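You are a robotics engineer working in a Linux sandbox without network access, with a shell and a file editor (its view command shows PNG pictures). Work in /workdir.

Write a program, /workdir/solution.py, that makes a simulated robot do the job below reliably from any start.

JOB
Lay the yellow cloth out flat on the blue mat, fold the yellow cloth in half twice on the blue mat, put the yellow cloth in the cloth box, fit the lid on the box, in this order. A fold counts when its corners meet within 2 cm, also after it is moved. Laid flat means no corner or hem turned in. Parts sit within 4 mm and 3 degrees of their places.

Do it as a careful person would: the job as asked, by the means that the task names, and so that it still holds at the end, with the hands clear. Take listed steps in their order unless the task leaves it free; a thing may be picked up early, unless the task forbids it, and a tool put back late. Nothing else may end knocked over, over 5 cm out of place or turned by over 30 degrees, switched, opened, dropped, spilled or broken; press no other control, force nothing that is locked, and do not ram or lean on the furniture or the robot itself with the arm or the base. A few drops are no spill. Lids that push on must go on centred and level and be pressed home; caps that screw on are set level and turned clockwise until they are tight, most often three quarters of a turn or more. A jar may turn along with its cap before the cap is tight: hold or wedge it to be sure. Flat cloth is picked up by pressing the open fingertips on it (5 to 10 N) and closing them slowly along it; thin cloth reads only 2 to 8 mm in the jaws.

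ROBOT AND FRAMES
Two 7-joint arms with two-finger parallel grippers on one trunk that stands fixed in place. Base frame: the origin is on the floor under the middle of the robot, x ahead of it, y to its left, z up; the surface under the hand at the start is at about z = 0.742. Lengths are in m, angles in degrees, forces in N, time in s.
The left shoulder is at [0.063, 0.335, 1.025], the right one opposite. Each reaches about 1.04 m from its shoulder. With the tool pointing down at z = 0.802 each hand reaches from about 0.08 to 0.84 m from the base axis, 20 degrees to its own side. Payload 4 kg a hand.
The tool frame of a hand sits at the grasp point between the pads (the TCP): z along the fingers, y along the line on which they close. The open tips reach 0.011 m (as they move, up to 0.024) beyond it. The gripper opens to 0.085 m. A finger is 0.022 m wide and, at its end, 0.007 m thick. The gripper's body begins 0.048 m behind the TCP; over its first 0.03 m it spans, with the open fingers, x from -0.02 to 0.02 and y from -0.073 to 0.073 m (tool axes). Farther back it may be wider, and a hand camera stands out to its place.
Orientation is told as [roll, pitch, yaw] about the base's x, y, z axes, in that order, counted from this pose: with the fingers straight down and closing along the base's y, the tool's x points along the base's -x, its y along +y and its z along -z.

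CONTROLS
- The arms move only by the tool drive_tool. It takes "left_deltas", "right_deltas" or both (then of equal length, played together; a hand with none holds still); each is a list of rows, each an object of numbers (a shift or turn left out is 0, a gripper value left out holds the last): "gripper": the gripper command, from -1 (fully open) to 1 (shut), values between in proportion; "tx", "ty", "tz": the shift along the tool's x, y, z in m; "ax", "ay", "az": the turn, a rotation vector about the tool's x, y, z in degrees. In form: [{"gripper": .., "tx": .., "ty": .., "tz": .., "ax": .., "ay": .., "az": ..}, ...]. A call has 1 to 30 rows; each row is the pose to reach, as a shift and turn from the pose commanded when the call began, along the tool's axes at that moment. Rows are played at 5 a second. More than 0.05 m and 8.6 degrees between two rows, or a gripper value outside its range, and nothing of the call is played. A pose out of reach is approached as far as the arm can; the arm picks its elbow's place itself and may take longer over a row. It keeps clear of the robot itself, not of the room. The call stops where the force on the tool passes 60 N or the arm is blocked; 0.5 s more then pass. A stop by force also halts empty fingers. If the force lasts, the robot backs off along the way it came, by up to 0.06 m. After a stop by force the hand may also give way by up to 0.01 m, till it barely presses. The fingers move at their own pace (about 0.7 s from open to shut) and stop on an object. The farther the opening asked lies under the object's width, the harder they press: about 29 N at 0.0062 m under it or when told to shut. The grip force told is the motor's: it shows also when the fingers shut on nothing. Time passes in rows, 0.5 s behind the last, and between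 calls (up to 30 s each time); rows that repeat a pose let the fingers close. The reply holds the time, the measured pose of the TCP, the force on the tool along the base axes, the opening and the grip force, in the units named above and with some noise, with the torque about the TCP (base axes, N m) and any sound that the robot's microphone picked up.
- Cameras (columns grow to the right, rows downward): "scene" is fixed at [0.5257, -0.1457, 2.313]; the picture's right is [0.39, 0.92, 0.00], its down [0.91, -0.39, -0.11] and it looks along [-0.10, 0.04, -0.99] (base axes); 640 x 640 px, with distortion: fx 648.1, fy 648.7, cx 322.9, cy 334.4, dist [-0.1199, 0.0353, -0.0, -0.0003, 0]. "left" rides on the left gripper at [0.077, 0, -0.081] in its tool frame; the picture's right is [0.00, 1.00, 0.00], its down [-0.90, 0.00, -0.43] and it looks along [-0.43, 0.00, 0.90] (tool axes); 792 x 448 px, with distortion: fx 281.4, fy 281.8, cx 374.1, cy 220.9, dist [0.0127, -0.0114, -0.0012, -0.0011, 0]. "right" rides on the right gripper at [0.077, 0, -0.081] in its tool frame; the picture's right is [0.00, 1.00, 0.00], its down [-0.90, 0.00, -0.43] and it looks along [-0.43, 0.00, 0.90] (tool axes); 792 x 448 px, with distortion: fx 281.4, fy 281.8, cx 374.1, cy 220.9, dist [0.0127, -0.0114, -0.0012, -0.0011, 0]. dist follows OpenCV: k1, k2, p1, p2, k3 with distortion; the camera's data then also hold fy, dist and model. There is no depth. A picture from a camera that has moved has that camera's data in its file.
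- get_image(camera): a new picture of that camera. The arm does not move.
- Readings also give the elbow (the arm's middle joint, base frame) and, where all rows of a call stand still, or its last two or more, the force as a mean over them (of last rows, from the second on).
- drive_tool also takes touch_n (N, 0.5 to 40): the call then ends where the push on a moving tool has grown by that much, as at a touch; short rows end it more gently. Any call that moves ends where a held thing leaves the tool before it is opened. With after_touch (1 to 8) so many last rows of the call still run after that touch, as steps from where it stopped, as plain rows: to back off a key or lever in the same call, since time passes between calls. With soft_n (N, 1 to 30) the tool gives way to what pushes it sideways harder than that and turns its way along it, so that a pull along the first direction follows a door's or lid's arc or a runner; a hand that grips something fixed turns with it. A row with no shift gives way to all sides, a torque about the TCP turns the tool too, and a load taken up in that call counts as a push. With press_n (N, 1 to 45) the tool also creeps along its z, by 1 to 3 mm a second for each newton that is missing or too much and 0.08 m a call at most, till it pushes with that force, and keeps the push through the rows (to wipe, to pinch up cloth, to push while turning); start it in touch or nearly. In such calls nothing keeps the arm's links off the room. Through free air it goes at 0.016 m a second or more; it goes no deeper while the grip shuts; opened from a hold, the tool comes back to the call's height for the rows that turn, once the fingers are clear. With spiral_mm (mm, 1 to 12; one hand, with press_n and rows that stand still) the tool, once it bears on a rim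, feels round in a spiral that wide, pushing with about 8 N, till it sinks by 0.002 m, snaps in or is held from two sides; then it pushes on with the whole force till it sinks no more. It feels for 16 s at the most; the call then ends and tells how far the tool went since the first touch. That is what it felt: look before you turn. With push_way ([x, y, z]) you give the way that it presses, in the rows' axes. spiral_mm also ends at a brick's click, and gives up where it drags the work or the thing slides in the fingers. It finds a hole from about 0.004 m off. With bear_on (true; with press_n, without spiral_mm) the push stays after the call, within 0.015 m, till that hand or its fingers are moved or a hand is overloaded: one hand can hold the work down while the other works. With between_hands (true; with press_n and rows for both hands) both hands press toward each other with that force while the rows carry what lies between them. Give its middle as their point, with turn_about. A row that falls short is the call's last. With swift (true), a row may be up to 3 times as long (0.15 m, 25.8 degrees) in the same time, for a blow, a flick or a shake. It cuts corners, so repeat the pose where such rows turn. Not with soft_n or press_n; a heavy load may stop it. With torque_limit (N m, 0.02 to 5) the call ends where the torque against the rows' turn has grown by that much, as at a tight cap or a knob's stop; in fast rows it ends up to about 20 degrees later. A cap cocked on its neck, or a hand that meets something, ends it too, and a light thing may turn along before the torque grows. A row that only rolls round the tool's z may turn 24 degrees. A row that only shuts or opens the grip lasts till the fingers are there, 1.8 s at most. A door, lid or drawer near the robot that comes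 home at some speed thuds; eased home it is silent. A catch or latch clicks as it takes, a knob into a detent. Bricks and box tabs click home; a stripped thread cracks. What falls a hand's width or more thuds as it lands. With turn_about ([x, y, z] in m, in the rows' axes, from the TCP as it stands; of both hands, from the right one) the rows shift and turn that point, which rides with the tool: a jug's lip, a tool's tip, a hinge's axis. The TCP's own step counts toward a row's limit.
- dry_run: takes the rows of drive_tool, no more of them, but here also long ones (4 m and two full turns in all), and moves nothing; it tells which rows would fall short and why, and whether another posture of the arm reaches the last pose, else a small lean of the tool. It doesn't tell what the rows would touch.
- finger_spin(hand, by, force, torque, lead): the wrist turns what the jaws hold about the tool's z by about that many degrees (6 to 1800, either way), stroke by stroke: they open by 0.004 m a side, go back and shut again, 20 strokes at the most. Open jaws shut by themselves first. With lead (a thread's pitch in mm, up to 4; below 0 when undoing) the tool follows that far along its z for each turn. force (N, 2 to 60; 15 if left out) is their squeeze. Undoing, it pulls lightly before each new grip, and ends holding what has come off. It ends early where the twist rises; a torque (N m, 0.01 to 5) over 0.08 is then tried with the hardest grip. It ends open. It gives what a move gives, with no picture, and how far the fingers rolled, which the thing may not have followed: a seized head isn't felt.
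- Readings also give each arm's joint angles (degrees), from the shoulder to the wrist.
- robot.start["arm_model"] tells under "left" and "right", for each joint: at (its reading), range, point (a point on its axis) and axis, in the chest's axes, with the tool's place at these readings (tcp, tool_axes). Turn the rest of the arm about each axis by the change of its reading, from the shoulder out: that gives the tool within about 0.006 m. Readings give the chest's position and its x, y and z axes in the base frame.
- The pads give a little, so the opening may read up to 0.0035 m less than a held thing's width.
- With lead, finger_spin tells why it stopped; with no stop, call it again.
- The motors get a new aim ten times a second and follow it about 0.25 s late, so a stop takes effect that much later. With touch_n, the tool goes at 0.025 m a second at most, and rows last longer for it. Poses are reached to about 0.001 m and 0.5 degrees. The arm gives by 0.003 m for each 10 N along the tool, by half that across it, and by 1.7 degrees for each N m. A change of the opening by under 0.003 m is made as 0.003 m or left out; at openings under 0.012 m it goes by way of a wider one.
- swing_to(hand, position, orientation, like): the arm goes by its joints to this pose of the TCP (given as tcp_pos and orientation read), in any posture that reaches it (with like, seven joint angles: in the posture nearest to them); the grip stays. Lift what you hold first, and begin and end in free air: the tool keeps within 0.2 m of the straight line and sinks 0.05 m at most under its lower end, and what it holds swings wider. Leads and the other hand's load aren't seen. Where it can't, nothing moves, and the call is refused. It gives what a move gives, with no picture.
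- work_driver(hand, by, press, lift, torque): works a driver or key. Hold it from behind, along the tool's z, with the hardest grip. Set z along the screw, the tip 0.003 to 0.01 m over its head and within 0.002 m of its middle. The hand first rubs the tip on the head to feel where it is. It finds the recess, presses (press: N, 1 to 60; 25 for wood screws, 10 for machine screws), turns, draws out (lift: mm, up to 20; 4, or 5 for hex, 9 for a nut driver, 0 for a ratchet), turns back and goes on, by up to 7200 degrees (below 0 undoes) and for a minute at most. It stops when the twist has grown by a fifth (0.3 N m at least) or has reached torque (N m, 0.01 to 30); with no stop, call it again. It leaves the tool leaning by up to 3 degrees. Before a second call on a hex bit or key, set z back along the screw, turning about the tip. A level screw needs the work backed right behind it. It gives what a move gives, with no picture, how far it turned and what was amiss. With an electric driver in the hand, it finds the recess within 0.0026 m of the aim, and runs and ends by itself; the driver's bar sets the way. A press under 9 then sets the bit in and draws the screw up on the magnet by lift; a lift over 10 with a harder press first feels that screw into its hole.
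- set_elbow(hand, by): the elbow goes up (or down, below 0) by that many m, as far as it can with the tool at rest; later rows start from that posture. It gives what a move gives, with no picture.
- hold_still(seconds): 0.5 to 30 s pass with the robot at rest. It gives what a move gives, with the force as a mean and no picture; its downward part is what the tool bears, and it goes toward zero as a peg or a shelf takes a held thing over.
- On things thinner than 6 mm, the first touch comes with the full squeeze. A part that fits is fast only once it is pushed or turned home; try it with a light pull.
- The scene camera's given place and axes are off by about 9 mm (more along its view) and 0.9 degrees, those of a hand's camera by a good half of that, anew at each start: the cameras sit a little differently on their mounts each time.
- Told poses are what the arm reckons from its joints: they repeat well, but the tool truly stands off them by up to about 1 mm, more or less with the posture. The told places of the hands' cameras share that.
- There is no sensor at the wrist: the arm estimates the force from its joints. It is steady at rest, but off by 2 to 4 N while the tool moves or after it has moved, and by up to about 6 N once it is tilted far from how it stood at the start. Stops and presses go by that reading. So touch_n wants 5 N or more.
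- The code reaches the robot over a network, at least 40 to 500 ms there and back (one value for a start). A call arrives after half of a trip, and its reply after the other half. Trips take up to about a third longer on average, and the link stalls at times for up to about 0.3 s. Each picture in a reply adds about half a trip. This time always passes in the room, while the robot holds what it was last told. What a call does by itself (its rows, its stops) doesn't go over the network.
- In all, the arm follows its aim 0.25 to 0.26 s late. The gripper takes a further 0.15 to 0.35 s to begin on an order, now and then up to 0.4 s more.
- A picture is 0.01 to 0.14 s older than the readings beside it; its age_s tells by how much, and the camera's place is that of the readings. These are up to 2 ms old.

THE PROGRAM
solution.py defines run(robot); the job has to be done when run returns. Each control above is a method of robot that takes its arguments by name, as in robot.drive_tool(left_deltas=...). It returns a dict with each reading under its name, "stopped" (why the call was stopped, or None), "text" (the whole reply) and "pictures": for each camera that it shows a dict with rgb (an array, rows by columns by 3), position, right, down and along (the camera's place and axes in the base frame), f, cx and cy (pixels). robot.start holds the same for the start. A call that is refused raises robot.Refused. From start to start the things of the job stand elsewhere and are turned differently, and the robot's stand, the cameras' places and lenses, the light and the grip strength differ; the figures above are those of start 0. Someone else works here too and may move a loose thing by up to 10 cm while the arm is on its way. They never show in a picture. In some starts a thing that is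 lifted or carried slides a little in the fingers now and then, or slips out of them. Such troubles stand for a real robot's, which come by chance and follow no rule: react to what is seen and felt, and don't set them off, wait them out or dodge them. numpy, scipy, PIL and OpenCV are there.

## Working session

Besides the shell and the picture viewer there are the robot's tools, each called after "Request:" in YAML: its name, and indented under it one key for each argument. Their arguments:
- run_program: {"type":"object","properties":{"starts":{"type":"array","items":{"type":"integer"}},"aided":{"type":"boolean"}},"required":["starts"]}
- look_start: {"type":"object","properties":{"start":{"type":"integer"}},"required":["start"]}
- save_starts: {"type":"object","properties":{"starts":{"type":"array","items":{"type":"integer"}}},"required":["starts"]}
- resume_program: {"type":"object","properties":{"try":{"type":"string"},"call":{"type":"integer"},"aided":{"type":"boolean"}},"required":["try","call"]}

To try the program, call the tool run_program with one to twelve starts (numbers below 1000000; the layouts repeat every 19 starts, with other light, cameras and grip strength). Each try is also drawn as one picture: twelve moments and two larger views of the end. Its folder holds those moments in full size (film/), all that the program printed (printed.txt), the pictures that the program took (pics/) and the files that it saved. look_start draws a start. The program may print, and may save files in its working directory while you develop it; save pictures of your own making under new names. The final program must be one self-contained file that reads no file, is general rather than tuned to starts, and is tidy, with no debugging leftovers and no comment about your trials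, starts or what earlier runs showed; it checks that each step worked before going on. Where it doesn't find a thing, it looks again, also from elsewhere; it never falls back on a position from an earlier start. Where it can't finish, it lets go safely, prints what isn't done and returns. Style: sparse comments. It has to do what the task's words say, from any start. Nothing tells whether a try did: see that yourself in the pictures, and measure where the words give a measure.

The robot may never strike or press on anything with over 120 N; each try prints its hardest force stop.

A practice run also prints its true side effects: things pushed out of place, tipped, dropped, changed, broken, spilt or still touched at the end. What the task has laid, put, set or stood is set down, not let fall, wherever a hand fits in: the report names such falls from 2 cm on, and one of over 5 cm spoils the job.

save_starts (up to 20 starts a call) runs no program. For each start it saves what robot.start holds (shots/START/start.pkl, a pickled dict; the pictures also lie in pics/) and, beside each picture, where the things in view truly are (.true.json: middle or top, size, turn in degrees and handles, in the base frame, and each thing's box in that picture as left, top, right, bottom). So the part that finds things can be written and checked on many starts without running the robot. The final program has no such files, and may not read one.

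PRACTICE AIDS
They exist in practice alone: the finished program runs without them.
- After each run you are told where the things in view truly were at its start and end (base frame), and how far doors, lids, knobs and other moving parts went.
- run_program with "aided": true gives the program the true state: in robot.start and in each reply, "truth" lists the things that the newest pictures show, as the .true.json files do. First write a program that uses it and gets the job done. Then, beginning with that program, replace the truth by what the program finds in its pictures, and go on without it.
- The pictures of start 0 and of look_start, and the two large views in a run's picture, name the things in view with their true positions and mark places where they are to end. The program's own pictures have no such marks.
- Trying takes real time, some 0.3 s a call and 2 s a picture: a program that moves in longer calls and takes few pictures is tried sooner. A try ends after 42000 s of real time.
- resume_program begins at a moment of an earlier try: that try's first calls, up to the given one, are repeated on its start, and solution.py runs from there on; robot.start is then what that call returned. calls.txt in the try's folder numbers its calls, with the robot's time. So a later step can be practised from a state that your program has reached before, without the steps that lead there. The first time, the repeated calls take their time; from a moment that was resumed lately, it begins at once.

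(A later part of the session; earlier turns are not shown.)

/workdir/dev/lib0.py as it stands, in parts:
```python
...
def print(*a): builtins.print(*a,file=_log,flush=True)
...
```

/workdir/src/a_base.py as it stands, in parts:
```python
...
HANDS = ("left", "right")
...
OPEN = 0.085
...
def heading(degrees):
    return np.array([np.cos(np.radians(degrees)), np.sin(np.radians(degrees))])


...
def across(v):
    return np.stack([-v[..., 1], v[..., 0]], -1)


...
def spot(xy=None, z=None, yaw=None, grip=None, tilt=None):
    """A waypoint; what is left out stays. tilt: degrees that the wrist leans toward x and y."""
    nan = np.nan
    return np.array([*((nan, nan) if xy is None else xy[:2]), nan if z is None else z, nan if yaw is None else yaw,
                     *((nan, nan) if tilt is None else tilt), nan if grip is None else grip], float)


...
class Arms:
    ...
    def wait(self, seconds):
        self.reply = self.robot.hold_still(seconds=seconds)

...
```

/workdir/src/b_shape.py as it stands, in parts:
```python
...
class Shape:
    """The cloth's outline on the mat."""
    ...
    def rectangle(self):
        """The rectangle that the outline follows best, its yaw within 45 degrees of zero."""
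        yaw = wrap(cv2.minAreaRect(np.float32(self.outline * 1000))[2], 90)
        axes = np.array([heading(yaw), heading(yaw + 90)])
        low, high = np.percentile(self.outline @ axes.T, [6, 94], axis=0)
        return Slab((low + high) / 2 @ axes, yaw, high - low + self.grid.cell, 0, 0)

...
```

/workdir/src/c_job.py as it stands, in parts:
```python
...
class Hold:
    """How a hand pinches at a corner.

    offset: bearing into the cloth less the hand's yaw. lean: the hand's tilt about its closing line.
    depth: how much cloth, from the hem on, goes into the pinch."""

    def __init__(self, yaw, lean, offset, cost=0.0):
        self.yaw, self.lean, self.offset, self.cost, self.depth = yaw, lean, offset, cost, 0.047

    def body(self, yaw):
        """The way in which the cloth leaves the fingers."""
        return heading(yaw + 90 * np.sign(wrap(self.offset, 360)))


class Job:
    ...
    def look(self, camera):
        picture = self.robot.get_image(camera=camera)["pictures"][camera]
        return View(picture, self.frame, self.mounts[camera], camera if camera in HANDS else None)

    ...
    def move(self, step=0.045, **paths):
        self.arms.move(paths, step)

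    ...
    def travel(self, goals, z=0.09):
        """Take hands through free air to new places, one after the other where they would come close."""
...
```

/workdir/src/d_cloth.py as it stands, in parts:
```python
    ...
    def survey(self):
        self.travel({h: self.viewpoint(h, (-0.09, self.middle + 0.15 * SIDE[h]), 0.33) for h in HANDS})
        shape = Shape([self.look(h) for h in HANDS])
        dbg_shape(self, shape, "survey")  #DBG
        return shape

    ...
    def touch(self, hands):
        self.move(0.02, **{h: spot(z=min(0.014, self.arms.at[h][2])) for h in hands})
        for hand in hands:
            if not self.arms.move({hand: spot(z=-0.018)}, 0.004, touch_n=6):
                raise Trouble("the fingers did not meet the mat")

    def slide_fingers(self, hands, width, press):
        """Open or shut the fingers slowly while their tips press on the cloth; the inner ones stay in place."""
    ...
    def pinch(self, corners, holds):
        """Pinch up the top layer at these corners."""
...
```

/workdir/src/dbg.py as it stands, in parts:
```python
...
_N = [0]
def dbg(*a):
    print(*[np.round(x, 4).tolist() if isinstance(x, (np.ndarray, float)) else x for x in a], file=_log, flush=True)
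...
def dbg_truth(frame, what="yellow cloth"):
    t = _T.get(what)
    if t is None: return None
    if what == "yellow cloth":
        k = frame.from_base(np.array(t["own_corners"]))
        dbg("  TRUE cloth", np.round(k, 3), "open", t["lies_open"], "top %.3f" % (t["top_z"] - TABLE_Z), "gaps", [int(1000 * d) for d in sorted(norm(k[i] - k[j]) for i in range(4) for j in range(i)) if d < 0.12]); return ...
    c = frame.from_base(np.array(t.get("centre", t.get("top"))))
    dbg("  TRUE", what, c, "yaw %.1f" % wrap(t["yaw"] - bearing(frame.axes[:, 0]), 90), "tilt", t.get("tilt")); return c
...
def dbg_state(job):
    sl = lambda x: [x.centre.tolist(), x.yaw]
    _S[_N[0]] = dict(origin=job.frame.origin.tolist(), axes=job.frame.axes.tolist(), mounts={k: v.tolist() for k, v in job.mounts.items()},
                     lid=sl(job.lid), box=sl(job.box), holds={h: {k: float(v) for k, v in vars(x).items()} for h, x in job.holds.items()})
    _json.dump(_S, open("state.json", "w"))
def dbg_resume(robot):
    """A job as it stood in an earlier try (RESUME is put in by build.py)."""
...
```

```bash
cd /workdir && cat src/d_cloth.py src/f_fold.py
```

```text
    # ------------------------------------------------------------ handling cloth

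    @property
    def middle(self):
        """The y at which the cloth is laid: between box and lid, and as near the robot's middle as that allows."""
        low = self.box.corners()[:, 1].max() + 0.225
        high = self.lid.corners()[:, 1].min() - 0.225
        return float(np.clip(self.frame.from_base([0.5, 0, 0])[1], low, high)) if low < high else (low + high) / 2

    @property
    def near(self):
        """The least x to which the cloth is laid."""
        return max(0.012 - MAT[0] / 2, self.frame.from_base([0.24, 0, 0])[0])

    def survey(self):
        self.travel({h: self.viewpoint(h, (-0.09, self.middle + 0.15 * SIDE[h]), 0.33) for h in HANDS})
        shape = Shape([self.look(h) for h in HANDS])
        dbg_shape(self, shape, "survey")  #DBG
        return shape

    def survey_with(self, hand):
        views = []
        for y in (0.06, 0.24):
            self.travel({hand: self.viewpoint(hand, (-0.11, self.middle + SIDE[hand] * y), 0.33)})
            views.append(self.look(hand))
        shape = Shape(views)
        dbg_shape(self, shape, "survey1")  #DBG
        return shape

    def holding(self, hand, xy, z, inward):
        """The waypoint at which the held corner points this way, as far as the wrist's range allows."""
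        side, toward, hold = SIDE[hand], self.bearing_from_shoulder(hand, xy), self.holds[hand]
        about = np.clip(side * (self.arms.at[hand][3] - toward), 120, 165)
        turn = about + wrap(side * (bearing(inward) - hold.offset - toward) - about, 360)
        yaw = toward + side * np.clip(turn, -3, 285)
        return spot(xy, z, yaw, None, hold.lean * heading(yaw))

    def plan_hold(self, hand, corner, offsets, splay=0):
        """The handiest pinch that closes along one of the corner's hems; None if there is none.

        The offsets are given for the left hand, the preferred ones first."""
        side, xy = SIDE[hand], corner.xy + 0.03 * corner.inward
        toward = self.bearing_from_shoulder(hand, xy)
        options = []
        for rank, offset in enumerate(offsets):
            for skew in range(-30, 31, 10):
                turn = (side * (bearing(corner.inward) + skew - side * offset - toward) + 3) % 360 - 3
                options += [Hold(toward + side * turn, lean, side * offset - skew, 2 * abs(skew) + abs(lean + splay) + 30 * rank)
                            for lean in range(-24, 25, 4) if turn < 280]
        for hold in sorted(options, key=lambda option: option.cost):
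            axes = self.arms.leaning(hold.lean * heading(hold.yaw)) @ turn_z(hold.yaw) @ DOWN
            camera = at_height(xy, 0) + np.array([[0.1, 0.025, -0.11], [0.1, -0.025, -0.11]]) @ axes.T
            if camera[:, 0].max() < SIGN_X and self.arms.reaches(hand, self.frame.to_base(at_height(xy, 0.02)), self.frame.axes @ axes):
                return hold
        return None

    @staticmethod
    def over(corner, hold):
        return spot(corner.xy + 0.03 * corner.inward, 0.09, hold.yaw, OPEN, hold.lean * heading(hold.yaw))

    def touch(self, hands):
        self.move(0.02, **{h: spot(z=min(0.014, self.arms.at[h][2])) for h in hands})
        for hand in hands:
            if not self.arms.move({hand: spot(z=-0.018)}, 0.004, touch_n=6):
                raise Trouble("the fingers did not meet the mat")

    def slide_fingers(self, hands, width, press):
        """Open or shut the fingers slowly while their tips press on the cloth; the inner ones stay in place."""
        paths = {}
        for h in hands:
            at = self.arms.at[h]
            first = at[6]
            widths = np.arange(first, 0.0149, -0.005) if width < first else [first, *np.arange(0.015, width + 0.001, 0.005)]
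            paths[h] = [spot(at[:2] + self.holds[h].body(at[3]) * (first - w) / 2, grip=w,
                             z=at[2] - press + finger_shortfall(first) - finger_shortfall(w) + 0.0003 * (k % 2))
                        for k, w in enumerate(widths)] + [spot(grip=width)]
        self.move(**paths)

    def corner_under(self, hand, corner):
        """The corner as it is seen from close by."""
        near = Shape([self.look(hand)])
        seen = (corner.score > 0.75 and near.square_corner(corner)
                or min(near.corners(0.04) + [near.hem_near(corner.xy)], key=lambda c: norm(c.xy - corner.xy) - 0.02 * (c.score > 0)))
        dbg_map("close", self, near.views, [seen.xy, corner.xy], [near.outline]); dbg("close", hand, corner.xy, seen.xy, round(seen.score, 2))  #DBG
        if norm(seen.xy - corner.xy) > 0.025 or seen.inward @ corner.inward < 0.5:
            raise Trouble("the cloth is no longer where it was seen")
        return Corner(seen.xy, corner.inward, corner.score)

    def close_on(self, places, holds, inside, width, press):
        """Pinch at these points of the hem, with the outer fingers set down this far inside it."""
        paths = {}
        for h, xy in places.items():
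            hold = holds[h]
            hold.depth, body = inside + width, hold.body(hold.yaw)
            paths[h] = [spot(xy + (inside + width / 2) * body, 0.06, hold.yaw, width, hold.lean * heading(hold.yaw) - 1.5 * (inside < 0) * body),
                        spot(z=0.014)]
        self.move(0.03, **paths)
        self.touch(places)
        self.holds.update({h: holds[h] for h in places})
        self.slide_fingers(places, 0, press)
        self.move(0.01, **{h: spot(z=0.015) for h in places})

    def pinch(self, corners, holds):
        """Pinch up the top layer at these corners."""
        for attempt in range(3):
            self.travel({h: self.over(c, holds[h]) for h, c in corners.items()})
            corners = {h: self.corner_under(h, c) for h, c in corners.items()}
            self.close_on({h: self.beside(c, holds[h], FROM_HEM + 0.006 * attempt) for h, c in corners.items()},
                          holds, 0.007, 0.04 + 0.005 * attempt, 0.0025 + 0.0007 * attempt)
            corners = {h: Corner(c.xy, c.inward, 0.5) for h, c in corners.items() if self.arms.width(h) < 0.0007}
            if not corners:
                return
            dbg("MISS", list(corners))  #DBG
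            for h in corners:
                del self.holds[h]
            self.move(**{h: spot(grip=0.04) for h in corners})
        raise Trouble("the cloth could not be pinched")

    @staticmethod
    def beside(corner, hold, distance):
        """The point of the hem across which the fingers close, this far from the corner."""
        hem = across(hold.body(hold.yaw))
        return corner.xy + distance * hem * np.sign(hem @ corner.inward)

    def check_holds(self):
        for hand in self.holds:
            if self.arms.width(hand) < 0.0004:
                raise Trouble(f"the {hand} hand has lost the cloth")

    def release(self):
        """Set the pinched cloth down and draw the pleat out with the opening fingers."""
        hands = list(self.holds)
        self.touch(hands)
        self.slide_fingers(hands, round(max(hold.depth for hold in self.holds.values()) / 0.005 + 2) * 0.005, 0.0018)
        self.holds = {}
        self.move(0.02, **{h: spot(z=0.06) for h in hands})

    def pair(self, xy, z, gap, body):
        """Waypoints of both hands about xy, holding an edge from which the cloth runs along body."""
        left = across(body) * np.sign(body[0])
        return {h: self.holding(h, xy + SIDE[h] * gap / 2 * left, z, body - SIDE[h] * left) for h in HANDS}

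    def move_pair(self, waypoints, step=0.03, **options):
        touched = self.arms.move({h: [w[h] for w in waypoints] for h in HANDS}, step, **options)
        self.check_holds()
        return touched

    def gap(self):
        return norm(self.arms.tip("left") - self.arms.tip("right"))

    def hanging_length(self):
        return CLOTH + 0.003 - min(hold.depth for hold in self.holds.values())

    def hoist(self, xy, gap, body):
        """Lift the held edge till the cloth hangs free, and bring it over xy."""
        at, z = self.arms.at, self.hanging_length() + 0.035
        inward = np.mean([heading(at[h][3] + self.holds[h].offset) for h in HANDS], 0)
        self.move_pair([{h: spot(at[h][:2] + 0.1 * inward, 0.2) for h in HANDS}, {h: spot(z=z) for h in HANDS}, self.pair(xy, z, gap, body)])

    # ------------------------------------------------------------ folding

    @staticmethod
    def edge_corners(slab, body):
        """The corners of the slab's edge from which it runs most nearly along body, by hand."""
        out, reach, half = min(slab.sides(), key=lambda side: side[0] @ body)
        left = across(-out) * np.sign(body[0])
        return {h: Corner(slab.centre + out * reach + SIDE[h] * half * left, unit(-out - SIDE[h] * left), 1.0) for h in HANDS}

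    @property
    def askew(self):
        """The yaw at which the halved cloth lies, so that both hands can work close together at its left end."""
        return float(np.clip(self.bearing_from_shoulder("right", np.array([-0.05, self.middle])) - 10, 22, 42))

    def fold(self, centre, body):
        """Lay the lower half of the hanging cloth down, and the held half back over it, corner on corner."""
        gap, length = self.gap() - 0.002, self.hanging_length()
        foot, upper = centre - body * CLOTH / 4, length - CLOTH / 2
        self.hoist(foot - 0.01 * body, gap, body)
        self.arms.wait(0.5)
        self.move_pair([self.pair(foot + way * body, z, gap, body)
                        for way, z in ((0.025, length - 0.009), (0.195, upper - 0.003), (0.175, upper - 0.006))], 0.025)
        left = across(body)
        seen = {}
        for h in HANDS:
            shape = Shape([self.look(h)])
            seen[h] = shape.square_corner(Corner(foot + SIDE[h] * (gap / 2 + FROM_HEM) * left, unit(body - SIDE[h] * left), 1.0))
            dbg_map("half", self, shape.views, [seen[h].xy] if seen[h] else [], [shape.outline]); dbg("foot", foot, seen[h] and seen[h].xy)  #DBG
        dbg_truth(self.frame); dbg_state(self)  #DBG
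        if not all(seen.values()):
            raise Trouble("the lower half of the cloth did not lie down straight")
        foot, body = (seen["left"].xy + seen["right"].xy) / 2, -across(unit(seen["left"].xy - seen["right"].xy))
        crease = foot + body * CLOTH / 2
        self.move_pair([self.pair(crease - way * upper * body, z * upper, gap, body)
                        for way, z in ((0, 0.95), (0.46, 0.74), (0.78, 0.42), (1.015, 0.17))], 0.02)
        dbg_map("low", self, [self.look("left")]); dbg_truth(self.frame); dbg_state(self)  #DBG
        self.release()
        return foot, body

    def fold_once(self, slab):
        corners = self.edge_corners(slab, heading(0))
        holds = {h: self.plan_hold(h, corners[h], CAMERAS_IN[1]) for h in HANDS}
        if not all(holds.values()):
            raise Trouble("the cloth is out of reach")
        self.pinch(corners, holds)
        self.fold(np.array([self.near + 0.18, self.middle]), heading(self.askew))

    def fold_again(self, slab):
        body = heading(self.askew - 90)
        corners = self.edge_corners(slab, body)
        holds = {h: self.plan_hold(h, corners[h], CAMERAS_OUT, 4) for h in HANDS}
        if not all(holds.values()):
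            raise Trouble("the cloth is out of reach")
        self.travel({h: self.over(corners[h], holds[h]) for h in HANDS})
        self.close_on({h: self.beside(self.corner_under(h, corners[h]), holds[h], FROM_HEM + 0.002) for h in HANDS}, holds, -0.005, 0.06, 0.003)
        if min(map(self.arms.width, HANDS)) < 0.0025:
            raise Trouble("the fingers did not gather both layers")
        foot, body = self.fold(np.array([self.near + 0.13, self.middle + 0.03]), body)
        dbg_map("open", self, [self.look("right")]); dbg_truth(self.frame); dbg_state(self)  #DBG
        self.press_ridge(HANDS, foot, body)

    def press_ridge(self, hands, hem, body):
        """Press down the ridge that a pinch has left along a hem."""
        at = self.arms.at
        on_hem = {h: at[h][:2] - (at[h][:2] - hem) @ body * body for h in hands}
        self.move(0.02, **{h: [spot(xy + 0.038 * body, grip=0), spot(z=0.035)] for h, xy in on_hem.items()})
        self.move(0.008, **{h: [spot(xy + 0.031 * body, 0.015), spot(xy + 0.028 * body, 0.003)] for h, xy in on_hem.items()})
        self.move(0.02, **{h: spot(z=0.06) for h in hands})
```

```bash
cd /workdir && cat src/dbg.py build.py dev/x8.py dev/x4.py dev/x1.py dev/l2.sh; cat dev/maps.py
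```

```text
import time as _time, json as _json, traceback as _tb
_log = open("log.txt", "w")
_T = {}
_N = [0]
def dbg(*a):
    print(*[np.round(x, 4).tolist() if isinstance(x, (np.ndarray, float)) else x for x in a], file=_log, flush=True)
def dbg_note(reply):
    for t in reply.get("truth") or []:
        _T[t["name"] + (" top" if "top" in t and t["name"] != "blue mat" else "")] = t
def dbg_move(arms, track, options):
    r = arms.reply
    for h in track:
        dbg(f"    #{_N[0]} t={r['clock']:.1f} {h[0]}", arms.tip(h), "err %.4f" % norm(arms.measured(h)[0] - arms.aim[h][0]), "yaw %.0f" % arms.at[h][3],
            "F", np.round(arms.force(h), 1), "w", r[h + "_grip_width"], r[h + "_grasp_force"], "q", np.round(r[h + "_joint angles"]).astype(int).tolist(), (r["stopped"] or "")[:110])
    extra = [l for l in r["text"].split("\n") if "sound" in l or "reach" in l or "heard" in l]
    if extra: dbg("    !!", extra)
def dbg_truth(frame, what="yellow cloth"):
    t = _T.get(what)
    if t is None: return None
    if what == "yellow cloth":
        k = frame.from_base(np.array(t["own_corners"]))
        dbg("  TRUE cloth", np.round(k, 3), "open", t["lies_open"], "top %.3f" % (t["top_z"] - TABLE_Z), "gaps", [int(1000 * d) for d in sorted(norm(k[i] - k[j]) for i in range(4) for j in range(i)) if d < 0.12]); return k
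    c = frame.from_base(np.array(t.get("centre", t.get("top"))))
    dbg("  TRUE", what, c, "yaw %.1f" % wrap(t["yaw"] - bearing(frame.axes[:, 0]), 90), "tilt", t.get("tilt")); return c
class DbgRobot:
    def __init__(self, robot):
        self._r, self.start, self.Refused = robot, robot.start, robot.Refused
        dbg_note(robot.start)
    def __getattr__(self, name):
        def call(**kw):
            _N[0] += 1
            rep = getattr(self._r, name)(**kw); dbg_note(rep); return rep
        return call
def dbg_map(name, job, views, marks=(), lines=(), low=(-0.3, -0.3), high=(0.26, 0.36)):
    g = Grid(low, high, 0.001); ims = []
    for v in views:
        rgb, clear = v.sample(at_height(g.xy, 0)); im = np.ascontiguousarray((rgb * np.where(clear, 1, 0.5)[..., None])[..., ::-1].astype(np.uint8))
        px = lambda p: tuple(int(round(x)) for x in ((np.asarray(p)[:2] - g.low) / g.cell)[::-1])
        for l in lines: cv2.polylines(im, [np.array([px(p) for p in l])], True, (0, 0, 255), 1)
        for i, m in enumerate(marks): cv2.circle(im, px(m), 5, (0, 0, 255) if i == 0 else (255, 0, 255), 1)
        ims.append(im)
    cv2.imwrite(f"m{_N[0]:03d}_{name}.jpg", np.hstack(ims), [1, 92])
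_S = {}
def dbg_state(job):
    sl = lambda x: [x.centre.tolist(), x.yaw]
    _S[_N[0]] = dict(origin=job.frame.origin.tolist(), axes=job.frame.axes.tolist(), mounts={k: v.tolist() for k, v in job.mounts.items()},
                     lid=sl(job.lid), box=sl(job.box), holds={h: {k: float(v) for k, v in vars(x).items()} for h, x in job.holds.items()})
    _json.dump(_S, open("state.json", "w"))
def dbg_resume(robot):
    """A job as it stood in an earlier try (RESUME is put in by build.py)."""
    robot = DbgRobot(robot); _N[0] = RESUME["call"]
    start = dict(robot.start)
    if "left_tcp_pos" not in start: start = dict(robot._r.hold_still(seconds=0.5)); _N[0] += 1
    start["arm_model"] = RESUME["arm_model"]; robot.start = start
    job = Job(robot)
    job.frame.origin, job.frame.axes = np.array(RESUME["origin"]), np.array(RESUME["axes"])
    for k, v in RESUME["mounts"].items(): job.mounts[k][:] = v
    job.lid = Slab(*RESUME.get("lid", [LID_PARK, 0]), LID, LID_HEIGHT, LID_HEIGHT)
    job.box = Slab(*RESUME.get("box", [[-0.046, -0.344], 0]), BOX, 0.002, BOX_HEIGHT)
    for h, v in RESUME.get("holds", {}).items():
        job.holds[h] = Hold(0, 0, 0); vars(job.holds[h]).update(v)
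    for h in HANDS:
        job.arms.at[h][3] = 130 * SIDE[h]
        if job.arms.width(h) < 0.01: job.arms.at[h][6] = 0
    job.arms.adopt()
    return job
def dbg_shape(job, shape, name, marks=None):
    cs = shape.corners(); dbg_state(job)
    r = shape.rectangle()
    dbg(f"[{_N[0]}]", name, "cover %.3f" % shape.cover, "rect %.3fx%.3f yaw %.0f misfit %.3f" % (*r.size, r.yaw, shape.misfit(r)), "corners", [(np.round(c.xy, 3).tolist(), round(bearing(c.inward)), round(c.score, 2)) for c in cs])
    dbg_truth(job.frame)
    dbg_map(name, job, shape.views, marks if marks is not None else [c.xy for c in cs], [shape.outline])
import sys, re, glob, json, pickle
final = '--final' in sys.argv
mains = [a for a in sys.argv[1:] if not a.startswith('--')]
parts = sorted(glob.glob('/workdir/src/[a-z]_*.py'))
if mains: parts = [p for p in parts if not p.endswith('z_run.py')] + mains
text = ''.join(open(p).read() for p in parts)
if final:
    text = ''.join(l for l in text.splitlines(True) if '#DBG' not in l)
else:
    extra = open('/workdir/src/dbg.py').read()
    for a in sys.argv:
        if a.startswith('--resume='):
            run, call = a[9:].split(':'); call = int(call)
            st = json.load(open(f'/workdir/runs/{run}/state.json'))
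            if 'origin' not in st: st = st[str(max([int(k) for k in st if int(k) <= call + 2] or [min(map(int, st))]))]
            am = pickle.load(open('/workdir/shots/%d/start.pkl' % (int(run.split('start')[1]) % 19), 'rb'))['arm_model']
            st.update(call=call, arm_model={h: {'point': [list(map(float, p)) for p in am[h]['point']]} for h in ('left', 'right')})
            extra += 'RESUME = ' + repr(st) + '\n'
    text = text.replace('\nclass Trouble(', extra + '\nclass Trouble(', 1)
compile(text, 'solution.py', 'exec')
open('/workdir/solution.py', 'w').write(text)
print(len(text.splitlines()), 'lines')

def run(robot):
    job = dbg_resume(robot); arms = job.arms
    try:
        job.fold_once(job.survey().rectangle())
        job.fold_again(job.survey().rectangle())
        job.survey()
    except Exception:
        dbg(_tb.format_exc()); print(_tb.format_exc()[-60:])

def four(shape):
    cs = sorted(shape.corners()[:4], key=lambda c: c.xy[0])
    return [dict(zip(HANDS, sorted(p, key=lambda c: -c.xy[1]))) for p in (cs[:2], cs[2:])]

def stretch(job, pair, length):
    arms = job.arms
    way = unit(pair["left"].xy - pair["right"].xy); slack = length - norm(pair["left"].xy - pair["right"].xy)
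    xy = {h: c.xy + 0.024 * c.inward for h, c in pair.items()}
    job.move(**{h: [job.rise(h, 0.06), spot(xy[h], 0.06, job.easy_yaw(h, xy[h], 10), 0, (0, 0)), spot(z=0.02)] for h in HANDS})
    for h in HANDS: job.touch(h)
    job.move(0.008, **{h: [spot(z=arms.at[h][2] - 0.0012), spot(xy[h] + SIDE[h] * way * (slack / 2 + 0.003))] for h in HANDS})
    job.move(0.02, **{h: spot(z=0.06) for h in HANDS})

def flatten(job):
    shape = job.survey()
    for k in range(2):
        near, far = four(shape)
        stretch(job, {"left": near["left"], "right": far["right"]} if k else {"left": far["left"], "right": near["right"]}, CLOTH * 2 ** 0.5)
        shape = job.survey()
    return shape

def run(robot):
    job = dbg_resume(robot); arms = job.arms
    try:
        shape = flatten(job)
        near, far = four(shape)
        dbg("===== B")
        ey = unit(far["left"].xy - far["right"].xy); ex = -across(ey); rot = bearing(ex)
        xy = {h: far[h].xy - 0.027 * ex - SIDE[h] * 0.016 * ey for h in HANDS}
        job.move(0.04, **{h: [job.rise(h, 0.06), spot(xy[h], 0.06, rot + SIDE[h] * 90, 0.04, (0, 0)), spot(z=0.012)] for h in HANDS})
        for h in HANDS: job.touch(h)
        job.slide_fingers({h: -ex * 0.02 for h in HANDS}, 0)
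        job.move(0.015, **{h: spot(z=0.07) for h in HANDS})
        dbg_shape(job, Shape([job.look(h) for h in HANDS]), "lift")
        gap = job.gap() - 0.003; m = job.middle
        P = lambda x, z: {h: spot((x, m + SIDE[h] * gap / 2), z, SIDE[h] * 90) for h in HANDS}
        job.move_pair([P(-0.05, 0.25), P(-0.2, 0.36)]); arms.wait(1)
        dbg_shape(job, Shape([job.look(h) for h in HANDS]), "hang")
        job.move_pair([P(-0.22, 0.33), P(-0.05, 0.2), P(0.06, 0.08), P(0.11, 0.035), P(0.13, 0.02)], 0.025)
        dbg_shape(job, Shape([job.look(h) for h in HANDS]), "low")
        for h in HANDS: job.touch(h)
        job.slide_fingers({h: np.array([0.0275, 0]) for h in HANDS}, 0.055, 0.0018)
        job.move(0.02, **{h: spot(z=0.06) for h in HANDS})
        job.survey()
    except Exception:
        dbg(_tb.format_exc()); print(_tb.format_exc()[-60:])

def run(robot):
    robot = DbgRobot(robot); job = Job(robot)
    try:
        job.get_ready()
        job.carry_lid("left", LID_PARK, 0)
        job.spread()
    except Exception:
        dbg(_tb.format_exc()); print(_tb.format_exc()[-60:])
#!/bin/bash
# l2.sh RUN [from] [to]: short log without plain free moves
W=${W:-170} dev/lg.sh $1 $2 $3 | sed -E 's/ err [0-9.]+//; s/ t=[0-9.]+//; s/  [0-9]+ \(.* hand\): the force.*/ TOUCH/; s/ corners .*//' | grep -v "w 0.0853\|^  File\|^ *[~^]\|^self\.\|^job\.\|^raise\|^Traceback" | grep -v ",0.0[1-9][0-9]*\] yaw.*w 0.0 \|,0.0[1-9][0-9]*\] yaw.*w 0.0[3-9]"
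# maps.py HEIGHT run... : one row per run with first view of each survey map (pattern via PAT)
import sys,glob,cv2,numpy as np,os,re
h=int(sys.argv[1]); pat=os.environ.get('PAT','survey'); rows=[]; W=int(os.environ.get('W',1900))
for r in sys.argv[2:]:
    row=[]
    for f in sorted(glob.glob(f'/workdir/runs/{r}/m*.jpg')):
        if not re.search(pat,os.path.basename(f)): continue
        im=cv2.imread(f)[:,:660][20:540,60:620]; t=cv2.resize(im,(int(h*560/520),h),interpolation=cv2.INTER_AREA)
        lab=r.replace('_start',':')+' '+os.path.basename(f)[1:-4]
        cv2.putText(t,lab,(2,11),0,0.38,(0,0,0),3); cv2.putText(t,lab,(2,11),0,0.38,(255,255,255),1)
        if sum(x.shape[1] for x in row)+t.shape[1]>W: rows.append(np.hstack(row)); row=[]
        row.append(t)
    if row: rows.append(np.hstack(row))
W=max(r.shape[1] for r in rows)
cv2.imwrite('/tmp/a.png',np.vstack([np.pad(r,((0,0),(0,W-r.shape[1]),(0,0))) for r in rows]))
```

```bash
cd /workdir && grep -n "def " dev/c_job_old.py && sed -n '/def hoist/,$p' dev/c_job_old.py
```

```text
12:def drape(length, share=1.0, slip=0.4):
20:    def __init__(self, robot):
27:    def look(self, camera):
31:    def bearing_from_shoulder(self, hand, xy):
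34:    def easy_yaw(self, hand, xy, spare=25):
39:    def move(self, step=0.045, **paths):
44:    def get_ready(self):
58:    def find_mat(self, views):
65:    def refine_mat(self, views):
74:    def find_box_and_lid(self):
82:    def calibrate(self):
98:    def stance(self, hand, xy, yaws):
105:    def knob_under(self, hand):
117:    def take_lid(self, hand):
135:    def measure(self, slab, hand):
145:    def carry_lid(self, hand, xy, yaw):
166:    def viewpoint(self, hand, xy, z=0.3):
169:    def rise(self, hand, z=0.11):
172:    def park(self, hand):
175:    def survey(self):
181:    def survey_with(self, hand):
190:    def yaw_for(self, hand, xy, inward):
197:    def pinch_stance(self, hand, corner, offsets):
217:    def hem_of(self, hand, offset):
221:    def touch(self, hand):
226:    def slide_fingers(self, shifts, width, press=PRESS):
238:    def pinch(self, hand, corner, offsets):
267:    def check_holds(self):
272:    def release(self, hands):
279:    def pair(self, x, z, gap, body, tilt=(0, 0)):
284:    def move_pair(self, waypoints, step=0.03, **options):
287:    def gap(self):
290:    def lay(self, body, length=CLOTH - FROM_HEM):
308:    def middle(self):
314:    def trail(self, hand):
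318:        def at(way, z):
326:    def let_go(self):
342:    def side_tips(self, shape, axis):
348:    def open_out(self, shape):
372:    def edge_to_lift(self, shape):
389:    def edge_offsets(body):
392:    def spread(self):
```

```bash
cd /workdir && ls runs; cat dev/lg.sh dev/sm.sh; dev/l2.sh 019_start1 184 230
```

```text
002_start1
003_start1
003_start11
003_start4
004_start1
004_start11
004_start4
005_start11
006_start11
007_start11
008_start11
009_start0
009_start1
009_start10
009_start11
009_start2
009_start3
009_start4
009_start5
009_start6
009_start7
009_start8
009_start9
010_start0
010_start3
010_start9
011_start2
011_start7
011_start9
012_start1
012_start12
012_start2
012_start5
012_start7
012_start9
013_start1
014_start1
015_start1
016_start1
017_start1
018_start1
019_start1
#!/bin/bash
# lg.sh rundir [from_call] [to_call]: compact log with moves
awk -v a=${2:-0} -v b=${3:-99999} '{ if (match($0,/^    #[0-9]+/)) { n=substr($0,6,RLENGTH-5)+0 } if (n>=a && n<=b) print }' runs/$1/log.txt | sed -E 's/ q \[[^]]*\]//; s/^    //; s/, /,/g; s/stopped in row//; s/the push on the.*was asked.*/TOUCH/' | cut -c1-${W:-210}
#!/bin/bash
# sm.sh rundir...: one line per event
for r in "$@"; do echo "== $r"; grep -v "^    #\|^mat\|^calib\|^  TRUE box\|^  TRUE cloth box\|^close\|^ *File\|^ *[~^]\|^    self\|^    job\|^Traceback\|^    raise\|^measure\|^knob" runs/$r/log.txt | sed -E 's/ corners .*//; s/  TRUE cloth \[.*\]\] /open_/; s/, /,/g; s/survey/s/; s/open_open //' | cut -c1-${W:-140} | tr '\n' '|' ; echo; done
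#185 r [-0.1001,-0.0679,0.3024] yaw 3 F [1.0,-1.6,-2.0] w 0.0833 0.1 
close left [-0.0387,0.2528] [-0.0406,0.2523] 1.0
close right [-0.2021,0.1829] [-0.2038,0.1812] 1.0
#191 l [-0.0472,0.2216,-0.0048] yaw 203 F [-1.8,0.1,2.1] w 0.0605 0.4 TOUCH
#192 r [-0.1776,0.1653,-0.0043] yaw 23 F [0.3,-3.3,0.3] w 0.0605 0.2 TOUCH
#193 l [-0.0379,0.2011,0.0007] yaw 203 F [-2.5,1.4,5.4] w 0.0032 9.1 
#193 r [-0.169,0.1468,0.001] yaw 23 F [-1.8,-1.2,6.1] w 0.0125 26.8 
#194 l [-0.0383,0.2009,0.0149] yaw 203 F [-2.6,-0.0,-0.3] w 0.0027 8.8 
#194 r [-0.1689,0.1446,0.0149] yaw 23 F [0.9,-1.0,-1.9] w 0.0125 26.8 
#195 l [-0.073,0.1997,0.3324] yaw 202 F [-1.1,-0.4,0.7] w 0.0027 8.2 
#195 r [-0.2042,0.1455,0.3324] yaw 22 F [1.6,-1.2,-2.4] w 0.0125 26.8 
#197 l [-0.0042,0.028,0.1171] yaw 202 F [0.2,0.7,1.7] w 0.0027 8.7 
#197 r [-0.1344,-0.0255,0.1165] yaw 22 F [1.5,-0.9,-1.8] w 0.0125 26.6 
foot [-0.1343,0.1632] [-0.0523,0.1983]
foot [-0.1343,0.1632] [-0.2193,0.145]
  TRUE cloth [[-0.15,-0.026,0.12],[-0.214,0.13,0.001],[-0.211,0.146,0.001],[-0.149,-0.027,0.116]] open 0.3 top 0.140 gaps [4,16]
#200 l [-0.0535,0.1449,0.0209] yaw 198 F [-0.4,1.3,1.5] w 0.0027 8.4 
#200 r [-0.1881,0.1026,0.0203] yaw 18 F [0.6,-0.4,-2.6] w 0.0125 26.9 
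  TRUE cloth [[-0.204,0.104,0.024],[-0.214,0.13,0.001],[-0.21,0.147,0.001],[-0.203,0.103,0.02]] open 0.26 top 0.044 gaps [4,17,35,36,48,49]
#202 l [-0.0538,0.1456,0.0138] yaw 198 F [-0.3,1.5,1.7] w 0.0027 8.2 
#202 r [-0.1877,0.1026,0.0139] yaw 18 F [2.3,-0.4,-1.7] w 0.0125 26.8 
#203 l [-0.054,0.145,0.0019] yaw 198 F [-1.2,0.7,2.7] w 0.0027 8.4 TOUCH
#204 r [-0.1869,0.1025,0.003] yaw 18 F [-1.3,-1.2,-0.6] w 0.0125 27.3 TOUCH
#205 l [-0.0631,0.1757,-0.0049] yaw 198 F [0.6,-0.7,3.7] w 0.0653 1.6 
#205 r [-0.1973,0.1329,-0.0043] yaw 18 F [0.7,-1.7,1.0] w 0.0655 2.0 
  TRUE cloth [[-0.21,0.126,0.003],[-0.214,0.13,0.001],[-0.21,0.147,0.001],[-0.202,0.108,0.002]] open 0.26 top 0.020 gaps [5,17,20,20,25,39]
#209 l [-0.0607,0.1662,0.003] yaw 198 F [-1.2,0.9,1.8] w 0.0 25.0 
#209 r [-0.1944,0.1238,0.003] yaw 18 F [0.0,0.1,-1.0] w 0.0 24.7 
#211 l [-0.0904,0.2021,0.3298] yaw 0 F [-0.9,0.6,1.1] w 0.0848 0.1 
[213] survey cover 0.256 rect 0.180x0.179 yaw 20 misfit 0.009
  TRUE cloth [[-0.212,0.136,0.002],[-0.214,0.13,0.001],[-0.21,0.147,0.001],[-0.201,0.107,0.002]] open 0.26 top 0.018 gaps [6,11,17,25,29,40]
```

```bash
cd /workdir && sed -n '1,18p;186,420p' dev/c_job_old.py
```

```text
# ---------------------------------------------------------------- the job

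LID_PARK = np.array([-0.08, 0.43])
KNOB_HEIGHT, KNOB_GRIP = 0.038, 0.017
SIGN_X = 0.2
PINCH, PRESS = 0.04, 0.0025
ALONG_HEM, FROM_HEM = 0.027, 0.016


def drape(length, share=1.0, slip=0.4):
    """Advance and height of a hanging cloth's top while a share of it is laid down taut, without sliding."""
    lying = length * share * np.array([1e-6, 0.03, 0.1, 0.3, 0.5, 0.7, 0.85, 1])
    pull, hanging = slip * lying, length - lying
    return np.stack([lying + pull * np.arcsinh(hanging / pull), np.hypot(hanging, pull) - pull], 1)


        shape = Shape(views)
        dbg_shape(self, shape, "survey1")  #DBG
        return shape

    def yaw_for(self, hand, xy, inward):
        """The yaw at which the held cloth leaves the fingers toward this bearing, within the wrist's range."""
        side, toward = SIDE[hand], self.bearing_from_shoulder(hand, xy)
        middle = np.clip(side * (self.arms.at[hand][3] - toward), 120, 165)
        turn = middle + wrap(side * (inward - self.holds[hand] - toward) - middle, 360)
        return toward + side * np.clip(turn, 0, 285)

    def pinch_stance(self, hand, corner, offsets):
        """Cost, yaw, lean and offset for a pinch that closes along one of the corner's hems; None if out of reach.

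        An offset is the bearing into the cloth less the hand's yaw; the earlier ones are preferred."""
        side, xy = SIDE[hand], corner.xy + 0.03 * corner.inward
        toward = self.bearing_from_shoulder(hand, xy)
        options = []
        for rank, offset in enumerate(offsets):
            for skew in range(-30, 31, 10):
                turn = (side * (bearing(corner.inward) + skew - side * offset - toward)) % 360
                yaw = toward + side * turn
                for lean in range(-24, 25, 4):
                    tilt = lean * heading(yaw)
                    axes = self.arms.leaning(tilt) @ turn_z(yaw) @ DOWN
                    camera = at_height(xy, 0) + np.array([[0.1, 0.025, -0.11], [0.1, -0.025, -0.11]]) @ axes.T
                    if (turn < 280 and camera[:, 0].max() < SIGN_X
                            and self.arms.reaches(hand, self.frame.to_base(at_height(xy, 0.02)), self.frame.axes @ axes)):
                        options.append((abs(skew) + abs(lean) + 30 * rank, yaw, tilt, side * offset - skew))
        return min(options, key=lambda option: option[0], default=None)

    def hem_of(self, hand, offset):
        """The way along which the hand's fingers close, into the cloth."""
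        return heading(self.arms.at[hand][3] + 90 * np.sign(wrap(offset, 360)))

    def touch(self, hand):
        self.move(0.02, **{hand: spot(z=min(0.012, self.arms.at[hand][2]))})
        if not self.arms.move({hand: spot(z=-0.016)}, 0.004, touch_n=6):
            raise Trouble("the fingers did not meet the mat")

    def slide_fingers(self, shifts, width, press=PRESS):
        """Open or shut the fingers slowly while their tips press on the cloth and the hands shift."""
        paths = {}
        for h, shift in shifts.items():
            at = self.arms.at[h]
            first = at[6]
            widths = np.arange(first, 0.0149, -0.005) if width < first else [first, *np.arange(0.015, width + 0.001, 0.005)]
            paths[h] = [spot(at[:2] + shift * (w - first) / (width - first), grip=w,
                             z=at[2] - press + finger_shortfall(first) - finger_shortfall(w) + 0.0003 * (k % 2))
                        for k, w in enumerate(widths)] + [spot(grip=width)]
        self.move(**paths)

    def pinch(self, hand, corner, offsets):
        """Look at a corner from close by and pinch it up."""
        stance = self.pinch_stance(hand, corner, offsets)
        if stance is None:
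            raise Trouble("the cloth is out of reach")
        _, yaw, tilt, offset = stance
        for attempt in range(3):
            self.move(**{hand: [self.rise(hand, 0.09), spot(corner.xy + 0.03 * corner.inward, 0.09, yaw, OPEN, tilt)]})
            near = Shape([self.look(hand)])
            seen = min(near.corners(0.04) + [near.hem_near(corner.xy)], key=lambda c: norm(c.xy - corner.xy) - 0.02 * (c.score > 0))
            dbg_map("close", self, near.views, [seen.xy, corner.xy], [near.outline]); dbg("close", hand, corner.xy, seen.xy, round(seen.score, 2), round(yaw), tilt, offset)  #DBG
            if norm(seen.xy - corner.xy) > 0.025 or seen.inward @ corner.inward < 0.5:
                raise Trouble("the cloth is no longer where it was seen")
            corner = Corner(seen.xy, corner.inward, corner.score)
            hem = self.hem_of(hand, offset)
            width = PINCH + 0.005 * attempt
            along, deep = ALONG_HEM + 0.003 * attempt, FROM_HEM + 0.006 * attempt
            inset = (along + deep) / 2 ** 0.5 * corner.inward + (along - deep) / 2 ** 0.5 * across(corner.inward) * np.sign(across(corner.inward) @ hem)
            self.move(0.03, **{hand: [spot(corner.xy + inset, 0.07, grip=width), spot(z=0.012)]})
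            self.touch(hand)
            self.slide_fingers({hand: hem * width / 2}, 0, PRESS + 0.0007 * attempt)
            self.move(0.01, **{hand: spot(z=0.015)})
            if self.arms.width(hand) > 0.0006:
                self.holds[hand] = offset
                return
            dbg("MISS", hand)  #DBG
            self.move(**{hand: spot(grip=PINCH)})
        raise Trouble("the cloth could not be pinched")

    def check_holds(self):
        for hand in self.holds:
            if self.arms.width(hand) < 0.0004:
                raise Trouble(f"the {hand} hand has lost the cloth")

    def release(self, hands):
        """Set the pinched cloth down and smooth the pleat out with the opening fingers."""
        for hand in hands:
            self.touch(hand)
        self.slide_fingers({h: -self.hem_of(h, self.holds.pop(h)) * 0.025 for h in hands}, 0.05, 0.0018)
        self.move(0.02, **{h: spot(z=0.06) for h in hands})

    def pair(self, x, z, gap, body, tilt=(0, 0)):
        """Waypoints of both hands holding an edge along y; the cloth lies toward +x (body 1) or -x (body -1)."""
        places = {h: np.array([x, self.middle + SIDE[h] * gap / 2]) for h in HANDS}
        return {h: spot(xy, z, self.yaw_for(h, xy, bearing([body, -SIDE[h]])), None, tilt) for h, xy in places.items()}

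    def move_pair(self, waypoints, step=0.03, **options):
        return self.arms.move({h: [w[h] for w in waypoints] for h in HANDS}, step, **options)

    def gap(self):
        return norm(self.arms.tip("left") - self.arms.tip("right"))

    def lay(self, body, length=CLOTH - FROM_HEM):
        """Lift the cloth with both hands, draw it taut and lay it down."""
        gap = np.clip(self.gap(), 0.2, 0.25)
        foot, tilt = (-0.22, np.zeros(2)) if body < 0 else (0.15, np.array([-25, 0]))
        self.move(0.03, **{h: spot(z=0.1) for h in HANDS})
        self.move_pair([self.pair(-0.05 + 0.1 * body, 0.39, gap, body, tilt)])
        self.check_holds()
        self.move_pair([self.pair(-0.05 + 0.1 * body, 0.39, 0.42, body, tilt)], 0.004, touch_n=5)
        gap = self.gap() - 0.004
        dbg("gap", gap)  #DBG
        path = drape(length)
        self.move_pair([self.pair(foot + 0.01 * body, 0.38, gap, body, tilt)] * 3
                       + [self.pair(foot - body * a * 1.03, z + 0.008, gap, body, tilt * z / length) for a, z in path], 0.025)
        self.check_holds()

    # ------------------------------------------------------------ laying the cloth flat

    @property
    def middle(self):
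        """The y at which the cloth is laid: between box and lid, and as near the robot's middle as that allows."""
        low = self.box.corners()[:, 1].max() + 0.21
        high = self.lid.corners()[:, 1].min() - 0.22
        return float(np.clip(self.frame.from_base([0.6, 0, 0])[1], low, high)) if low < high else (low + high) / 2

    def trail(self, hand):
        """Hang the cloth from one hand and draw it out along the mat."""
        side = SIDE[hand]

        def at(way, z):
            xy = np.array([-0.04, 0.04 + side * way])
            return spot(xy, z, self.yaw_for(hand, xy, -90 * side), None, (0, 0))

        rise = [self.rise(hand), at(-0.08, max(0.3, self.arms.at[hand][2])), at(-0.19, 0.44)]
        self.move(0.03, **{hand: rise + [at(a - 0.21, z + 0.012) for a, z in drape(0.43)[1:]]})
        self.check_holds()

    def let_go(self):
        """Bring down whatever cloth the hands still hold, and open them."""
        self.holds = {h: offset for h, offset in self.holds.items() if self.arms.width(h) > 0.0003}
        for h in HANDS:
            if h not in self.holds:
                self.move(**{h: spot(z=self.arms.at[h][2] + 0.02, grip=0.045)})
        if max([self.arms.at[h][2] for h in self.holds], default=0) > 0.04:
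            if len(self.holds) == 2:
                self.lay(-1)
            else:
                hand, = self.holds
                self.park(OTHER[hand])
                self.trail(hand)
        if self.holds:
            self.release(list(self.holds))

    def side_tips(self, shape, axis):
        """Tips that stick out beside the line from the held corner along axis, the most promising first."""
        tip = self.arms.tip("left")[:2]
        tips = [c for c in shape.corners() if 0.15 < norm(c.xy - tip) < 0.35 and (c.xy - tip) @ axis > 0.03]
        return sorted(tips, key=lambda c: -abs((c.xy - tip) @ across(axis)) - 0.15 * c.score)

    def open_out(self, shape):
        """Hold one corner, draw the cloth out, and drape it from that corner and from the tip that sticks out beside it."""
        offsets = (-135, -45, 135)
        corners = [c for c in shape.corners() if self.pinch_stance("left", c, offsets)]
        if not corners:
            raise Trouble("no corner of the cloth is in reach")
        self.park("right")
        self.pinch("left", max(corners, key=lambda c: c.score + 2 * norm(c.xy - shape.centre)), offsets)
        self.trail("left")
        shape = self.survey_with("right")
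        tip = self.arms.tip("left")[:2]
        axis = unit(shape.outline[np.argmax(norm(shape.outline - tip))] - tip)
        for corner in self.side_tips(shape, axis):
            body = 1 if (corner.xy - tip) @ across(axis) < 0 else -1
            offsets = (-45, -135) if body > 0 else (-135, 135)
            if self.pinch_stance("right", corner, offsets):
                dbg("pick", corner.xy, corner.score, "body", body)  #DBG
                self.move(left=spot(tilt=(0, 25)))
                self.pinch("right", corner, offsets)
                self.lay(body, 0.3)
                break
        self.move(left=spot(tilt=(0, 0)))
        self.release(list(self.holds))

    def edge_to_lift(self, shape):
        """The best two neighbouring corners across the robot's front, and the side on which the cloth lies."""
        corners = [c for c in shape.corners() if c.score > (0.4 if shape.cover > 0.75 else 0.68)]
        best, best_score = None, 0
        for left in corners:
            for right in corners:
                along = unit(left.xy - right.xy)
                body = 1 if (shape.centre - left.xy) @ across(along) < 0 else -1
                inner, pair = -body * across(along), {"left": left, "right": right}
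                if (0.27 < norm(left.xy - right.xy) < 0.365 and along[1] > 0.6
                        and left.inward @ unit(inner - along) > 0.88 and right.inward @ unit(inner + along) > 0.88
                        and left.score + right.score > best_score
                        and all(self.pinch_stance(h, pair[h], self.edge_offsets(body)) for h in HANDS)):
                    best, best_score = (pair, body), left.score + right.score
        return best

    @staticmethod
    def edge_offsets(body):
        return (-45, -135) if body > 0 else (-135, 135)

    def spread(self):
        for _ in range(5):
            try:
                shape = self.survey()
                if shape.cover > 0.965 and min([c.score for c in shape.corners()[:4]]) > 0.85:
                    return shape
                edge = self.edge_to_lift(shape)
                if edge:
                    pair, body = edge
                    dbg("edge", body)  #DBG
                    for hand in HANDS:
                        self.pinch(hand, pair[hand], self.edge_offsets(body))
                    self.lay(body)
                    self.release(HANDS)
                else:
                    self.open_out(shape)
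            except Trouble as trouble:
                dbg("TROUBLE", trouble)  #DBG
                self.let_go()
        self.survey()
        raise Trouble("the cloth does not lie flat")
```

```bash
cd /workdir && cat shots/1/pics/*scene.true.json | head -c 3500; ls shots | head -30; ls runs/019_start1 runs/019_start1/*/ | head -60
```

```text
{"time_s": 0.0, "things": [{"name": "yellow cloth", "centre": [0.502, -0.035, 0.761], "corners": [[0.495, -0.133, 0.753], [0.608, -0.059, 0.749], [0.623, 0.081, 0.743], [0.396, -0.018, 0.745]], "top_z": 0.81, "own_corners": [[0.467, -0.006, 0.743], [0.407, -0.074, 0.745], [0.493, -0.112, 0.743], [0.623, 0.081, 0.743]], "lies_open": 0.27, "box": [265, 304, 360, 415]}, {"name": "blue mat", "top": [0.556, -0.048, 0.742], "size": [0.487, 1.02], "yaw": -174.0}, {"name": "cloth box", "top": [0.543, -0.396, 0.746], "size": [0.244, 0.244], "yaw": -84.0}, {"name": "box lid", "centre": [0.572, 0.291, 0.761], "size": [0.254, 0.254, 0.038], "yaw": 13.0, "tilt": 0, "foot_top_z": [0.742, 0.78], "box": [391, 327, 529, 460]}, {"name": "cloth box", "centre": [0.543, -0.396, 0.764], "size": [0.25, 0.25, 0.045], "yaw": -84.0, "tilt": 0, "foot_top_z": [0.742, 0.787], "box": [79, 294, 204, 414]}]}0
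1
10
11
12
13
14
15
16
17
18
2
3
4
5
6
7
8
9
runs/019_start1:
calls.txt
film
film.png
log.txt
m160_survey.jpg
m162_close.jpg
m163_close.jpg
m173_half.jpg
m174_half.jpg
m176_low.jpg
m184_survey.jpg
m187_close.jpg
m188_close.jpg
m198_half.jpg
m199_half.jpg
m201_low.jpg
m207_open.jpg
m213_survey.jpg
pics
printed.txt
solution.py
state.json

runs/019_start1/film/:
00_0s.png
01_26s.png
02_50s.png
03_80s.png
04_106s.png
05_136s.png
06_163s.png
07_208s.png
08_261s.png
09_325s.png
10_404s.png
11_475s.png

runs/019_start1/pics/:
194_right.json
194_right.png
197_left.json
197_left.png
198_right.json
198_right.png
200_left.json
200_left.png
201_right.json
201_right.png
212_left.json
212_left.png
213_right.json
213_right.png
215_left.json
215_left.png
223_left.json
223_left.png
224_right.json
224_right.png
227_left.json
```

```bash
cd /workdir && python3 - <<'E'
import re
p='src/c_job.py'; s=open(p).read()
s=s.replace('''    depth: how much cloth, from the hem on, goes into the pinch."""

    def __init__(self, yaw, lean, offset, cost=0.0):
        self.yaw, self.lean, self.offset, self.cost, self.depth = yaw, lean, offset, cost, 0.047
''','''    depth: how much cloth, from the hem on, goes into the pinch. centred: whether both fingers travel alike."""

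    def __init__(self, yaw, lean, offset, cost=0.0, centred=False):
        self.yaw, self.lean, self.offset, self.cost, self.centred, self.depth = yaw, lean, offset, cost, centred, 0.047
''')
open(p,'w').write(s)
p='src/d_cloth.py'; s=open(p).read()
s=s.replace("self.holds[h].body(at[3]) * (first - w) / 2, grip=w,","self.holds[h].body(at[3]) * (first - w) / 2 * (not self.holds[h].centred), grip=w,")
open(p,'w').write(s)
E
cat > dev/x9.py <<'E'

def snap(job, name, hands=HANDS):
    for h in hands:
        v = job.look(h); cv2.imwrite(f"r{_N[0]:03d}_{name}_{h[0]}.jpg", v.rgb[..., ::-1].astype(np.uint8), [1, 92])
    dbg("--", name); dbg_truth(job.frame); dbg_state(job)

def run(robot):
    job = dbg_resume(robot); arms = job.arms
    try:
        slab = Shape([job.look(h) for h in HANDS]).rectangle()
        a = slab.yaw; ex = heading(a); ey = across(ex); c = slab.centre
        dbg("slab", c, a, slab.size)
        off = {"left": 0.0875 - 0.016, "right": -0.0875 + 0.03}
        holds = {"left": Hold(a + 180, -4, 45, centred=True), "right": Hold(a, -4, -45, centred=True)}
        P = lambda h, d, z, g=None: spot(c + off[h] * ex + d * ey, z, holds[h].yaw, g, holds[h].lean * heading(holds[h].yaw))
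        job.travel({h: P(h, 0, 0.09, 0.05 if h == "left" else OPEN) for h in HANDS})
        job.touch(["left"]); job.holds["left"] = holds["left"]
        job.slide_fingers(["left"], 0, 0.0025)
        job.move(0.01, left=spot(z=0.008))
        snap(job, "pinchL", ["right"])
        job.move(0.01, left=spot(z=0.03))
        snap(job, "liftL", ["right"])
        job.move(0.02, left=spot(z=0.01), right=P("right", 0, 0.04, 0.06))
        job.touch(["right"]); job.holds["right"] = holds["right"]
        job.slide_fingers(["right"], 0, 0.0015)
        job.move(0.01, **{h: spot(z=0.03) for h in HANDS})
        snap(job, "pinchR", ["right"])
        job.move(0.02, **{h: spot(z=0.18) for h in HANDS}); arms.wait(0.5)
        snap(job, "hang")
        job.move(0.02, **{h: [P(h, 0.08 + d, z) for d, z in ((0, 0.18), (-0.02, 0.145), (-0.1, 0.08), (-0.15, 0.03), (-0.18, 0.012))] for h in HANDS})
        snap(job, "low")
        job.move(0.01, **{h: [P(h, -0.115, 0.012, 0.03), P(h, -0.13, 0.012, 0.06), P(h, -0.16, 0.012), spot(z=0.07)] for h in HANDS}); job.holds = {}
        snap(job, "open")
        job.survey()
    except Exception:
        dbg(_tb.format_exc()); print(_tb.format_exc()[-60:])
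E
python3 build.py dev/x9.py --resume=019_start1:184
cat > dev/raw.py <<'E'
# raw.py WIDTH run... : montage of raw snapshots r*.jpg (pattern via PAT)
import sys,glob,cv2,numpy as np,os,re
w=int(sys.argv[1]); pat=os.environ.get('PAT','.'); W=int(os.environ.get('W',1900)); T=[]
for r in sys.argv[2:]:
    for f in sorted(glob.glob(f'/workdir/runs/{r}/r[0-9]*.jpg')):
        if not re.search(pat,os.path.basename(f)): continue
        im=cv2.imread(f)
        if im.shape[1]==792: im=im[:,60:700]
        t=cv2.resize(im,(w,int(w*448/640)),interpolation=cv2.INTER_AREA)
        lab=r.replace('_start',':')+' '+os.path.basename(f)[1:-4]
        cv2.putText(t,lab,(2,11),0,0.38,(0,0,0),3); cv2.putText(t,lab,(2,11),0,0.38,(255,255,255),1); T.append(t)
n=W//w; rows=[np.hstack(T[i:i+n]) for i in range(0,len(T),n)]; W=max(r.shape[1] for r in rows)
cv2.imwrite('/tmp/a.png',np.vstack([np.pad(r,((0,0),(0,W-r.shape[1]),(0,0))) for r in rows]))
E
```

```text
1063 lines
```

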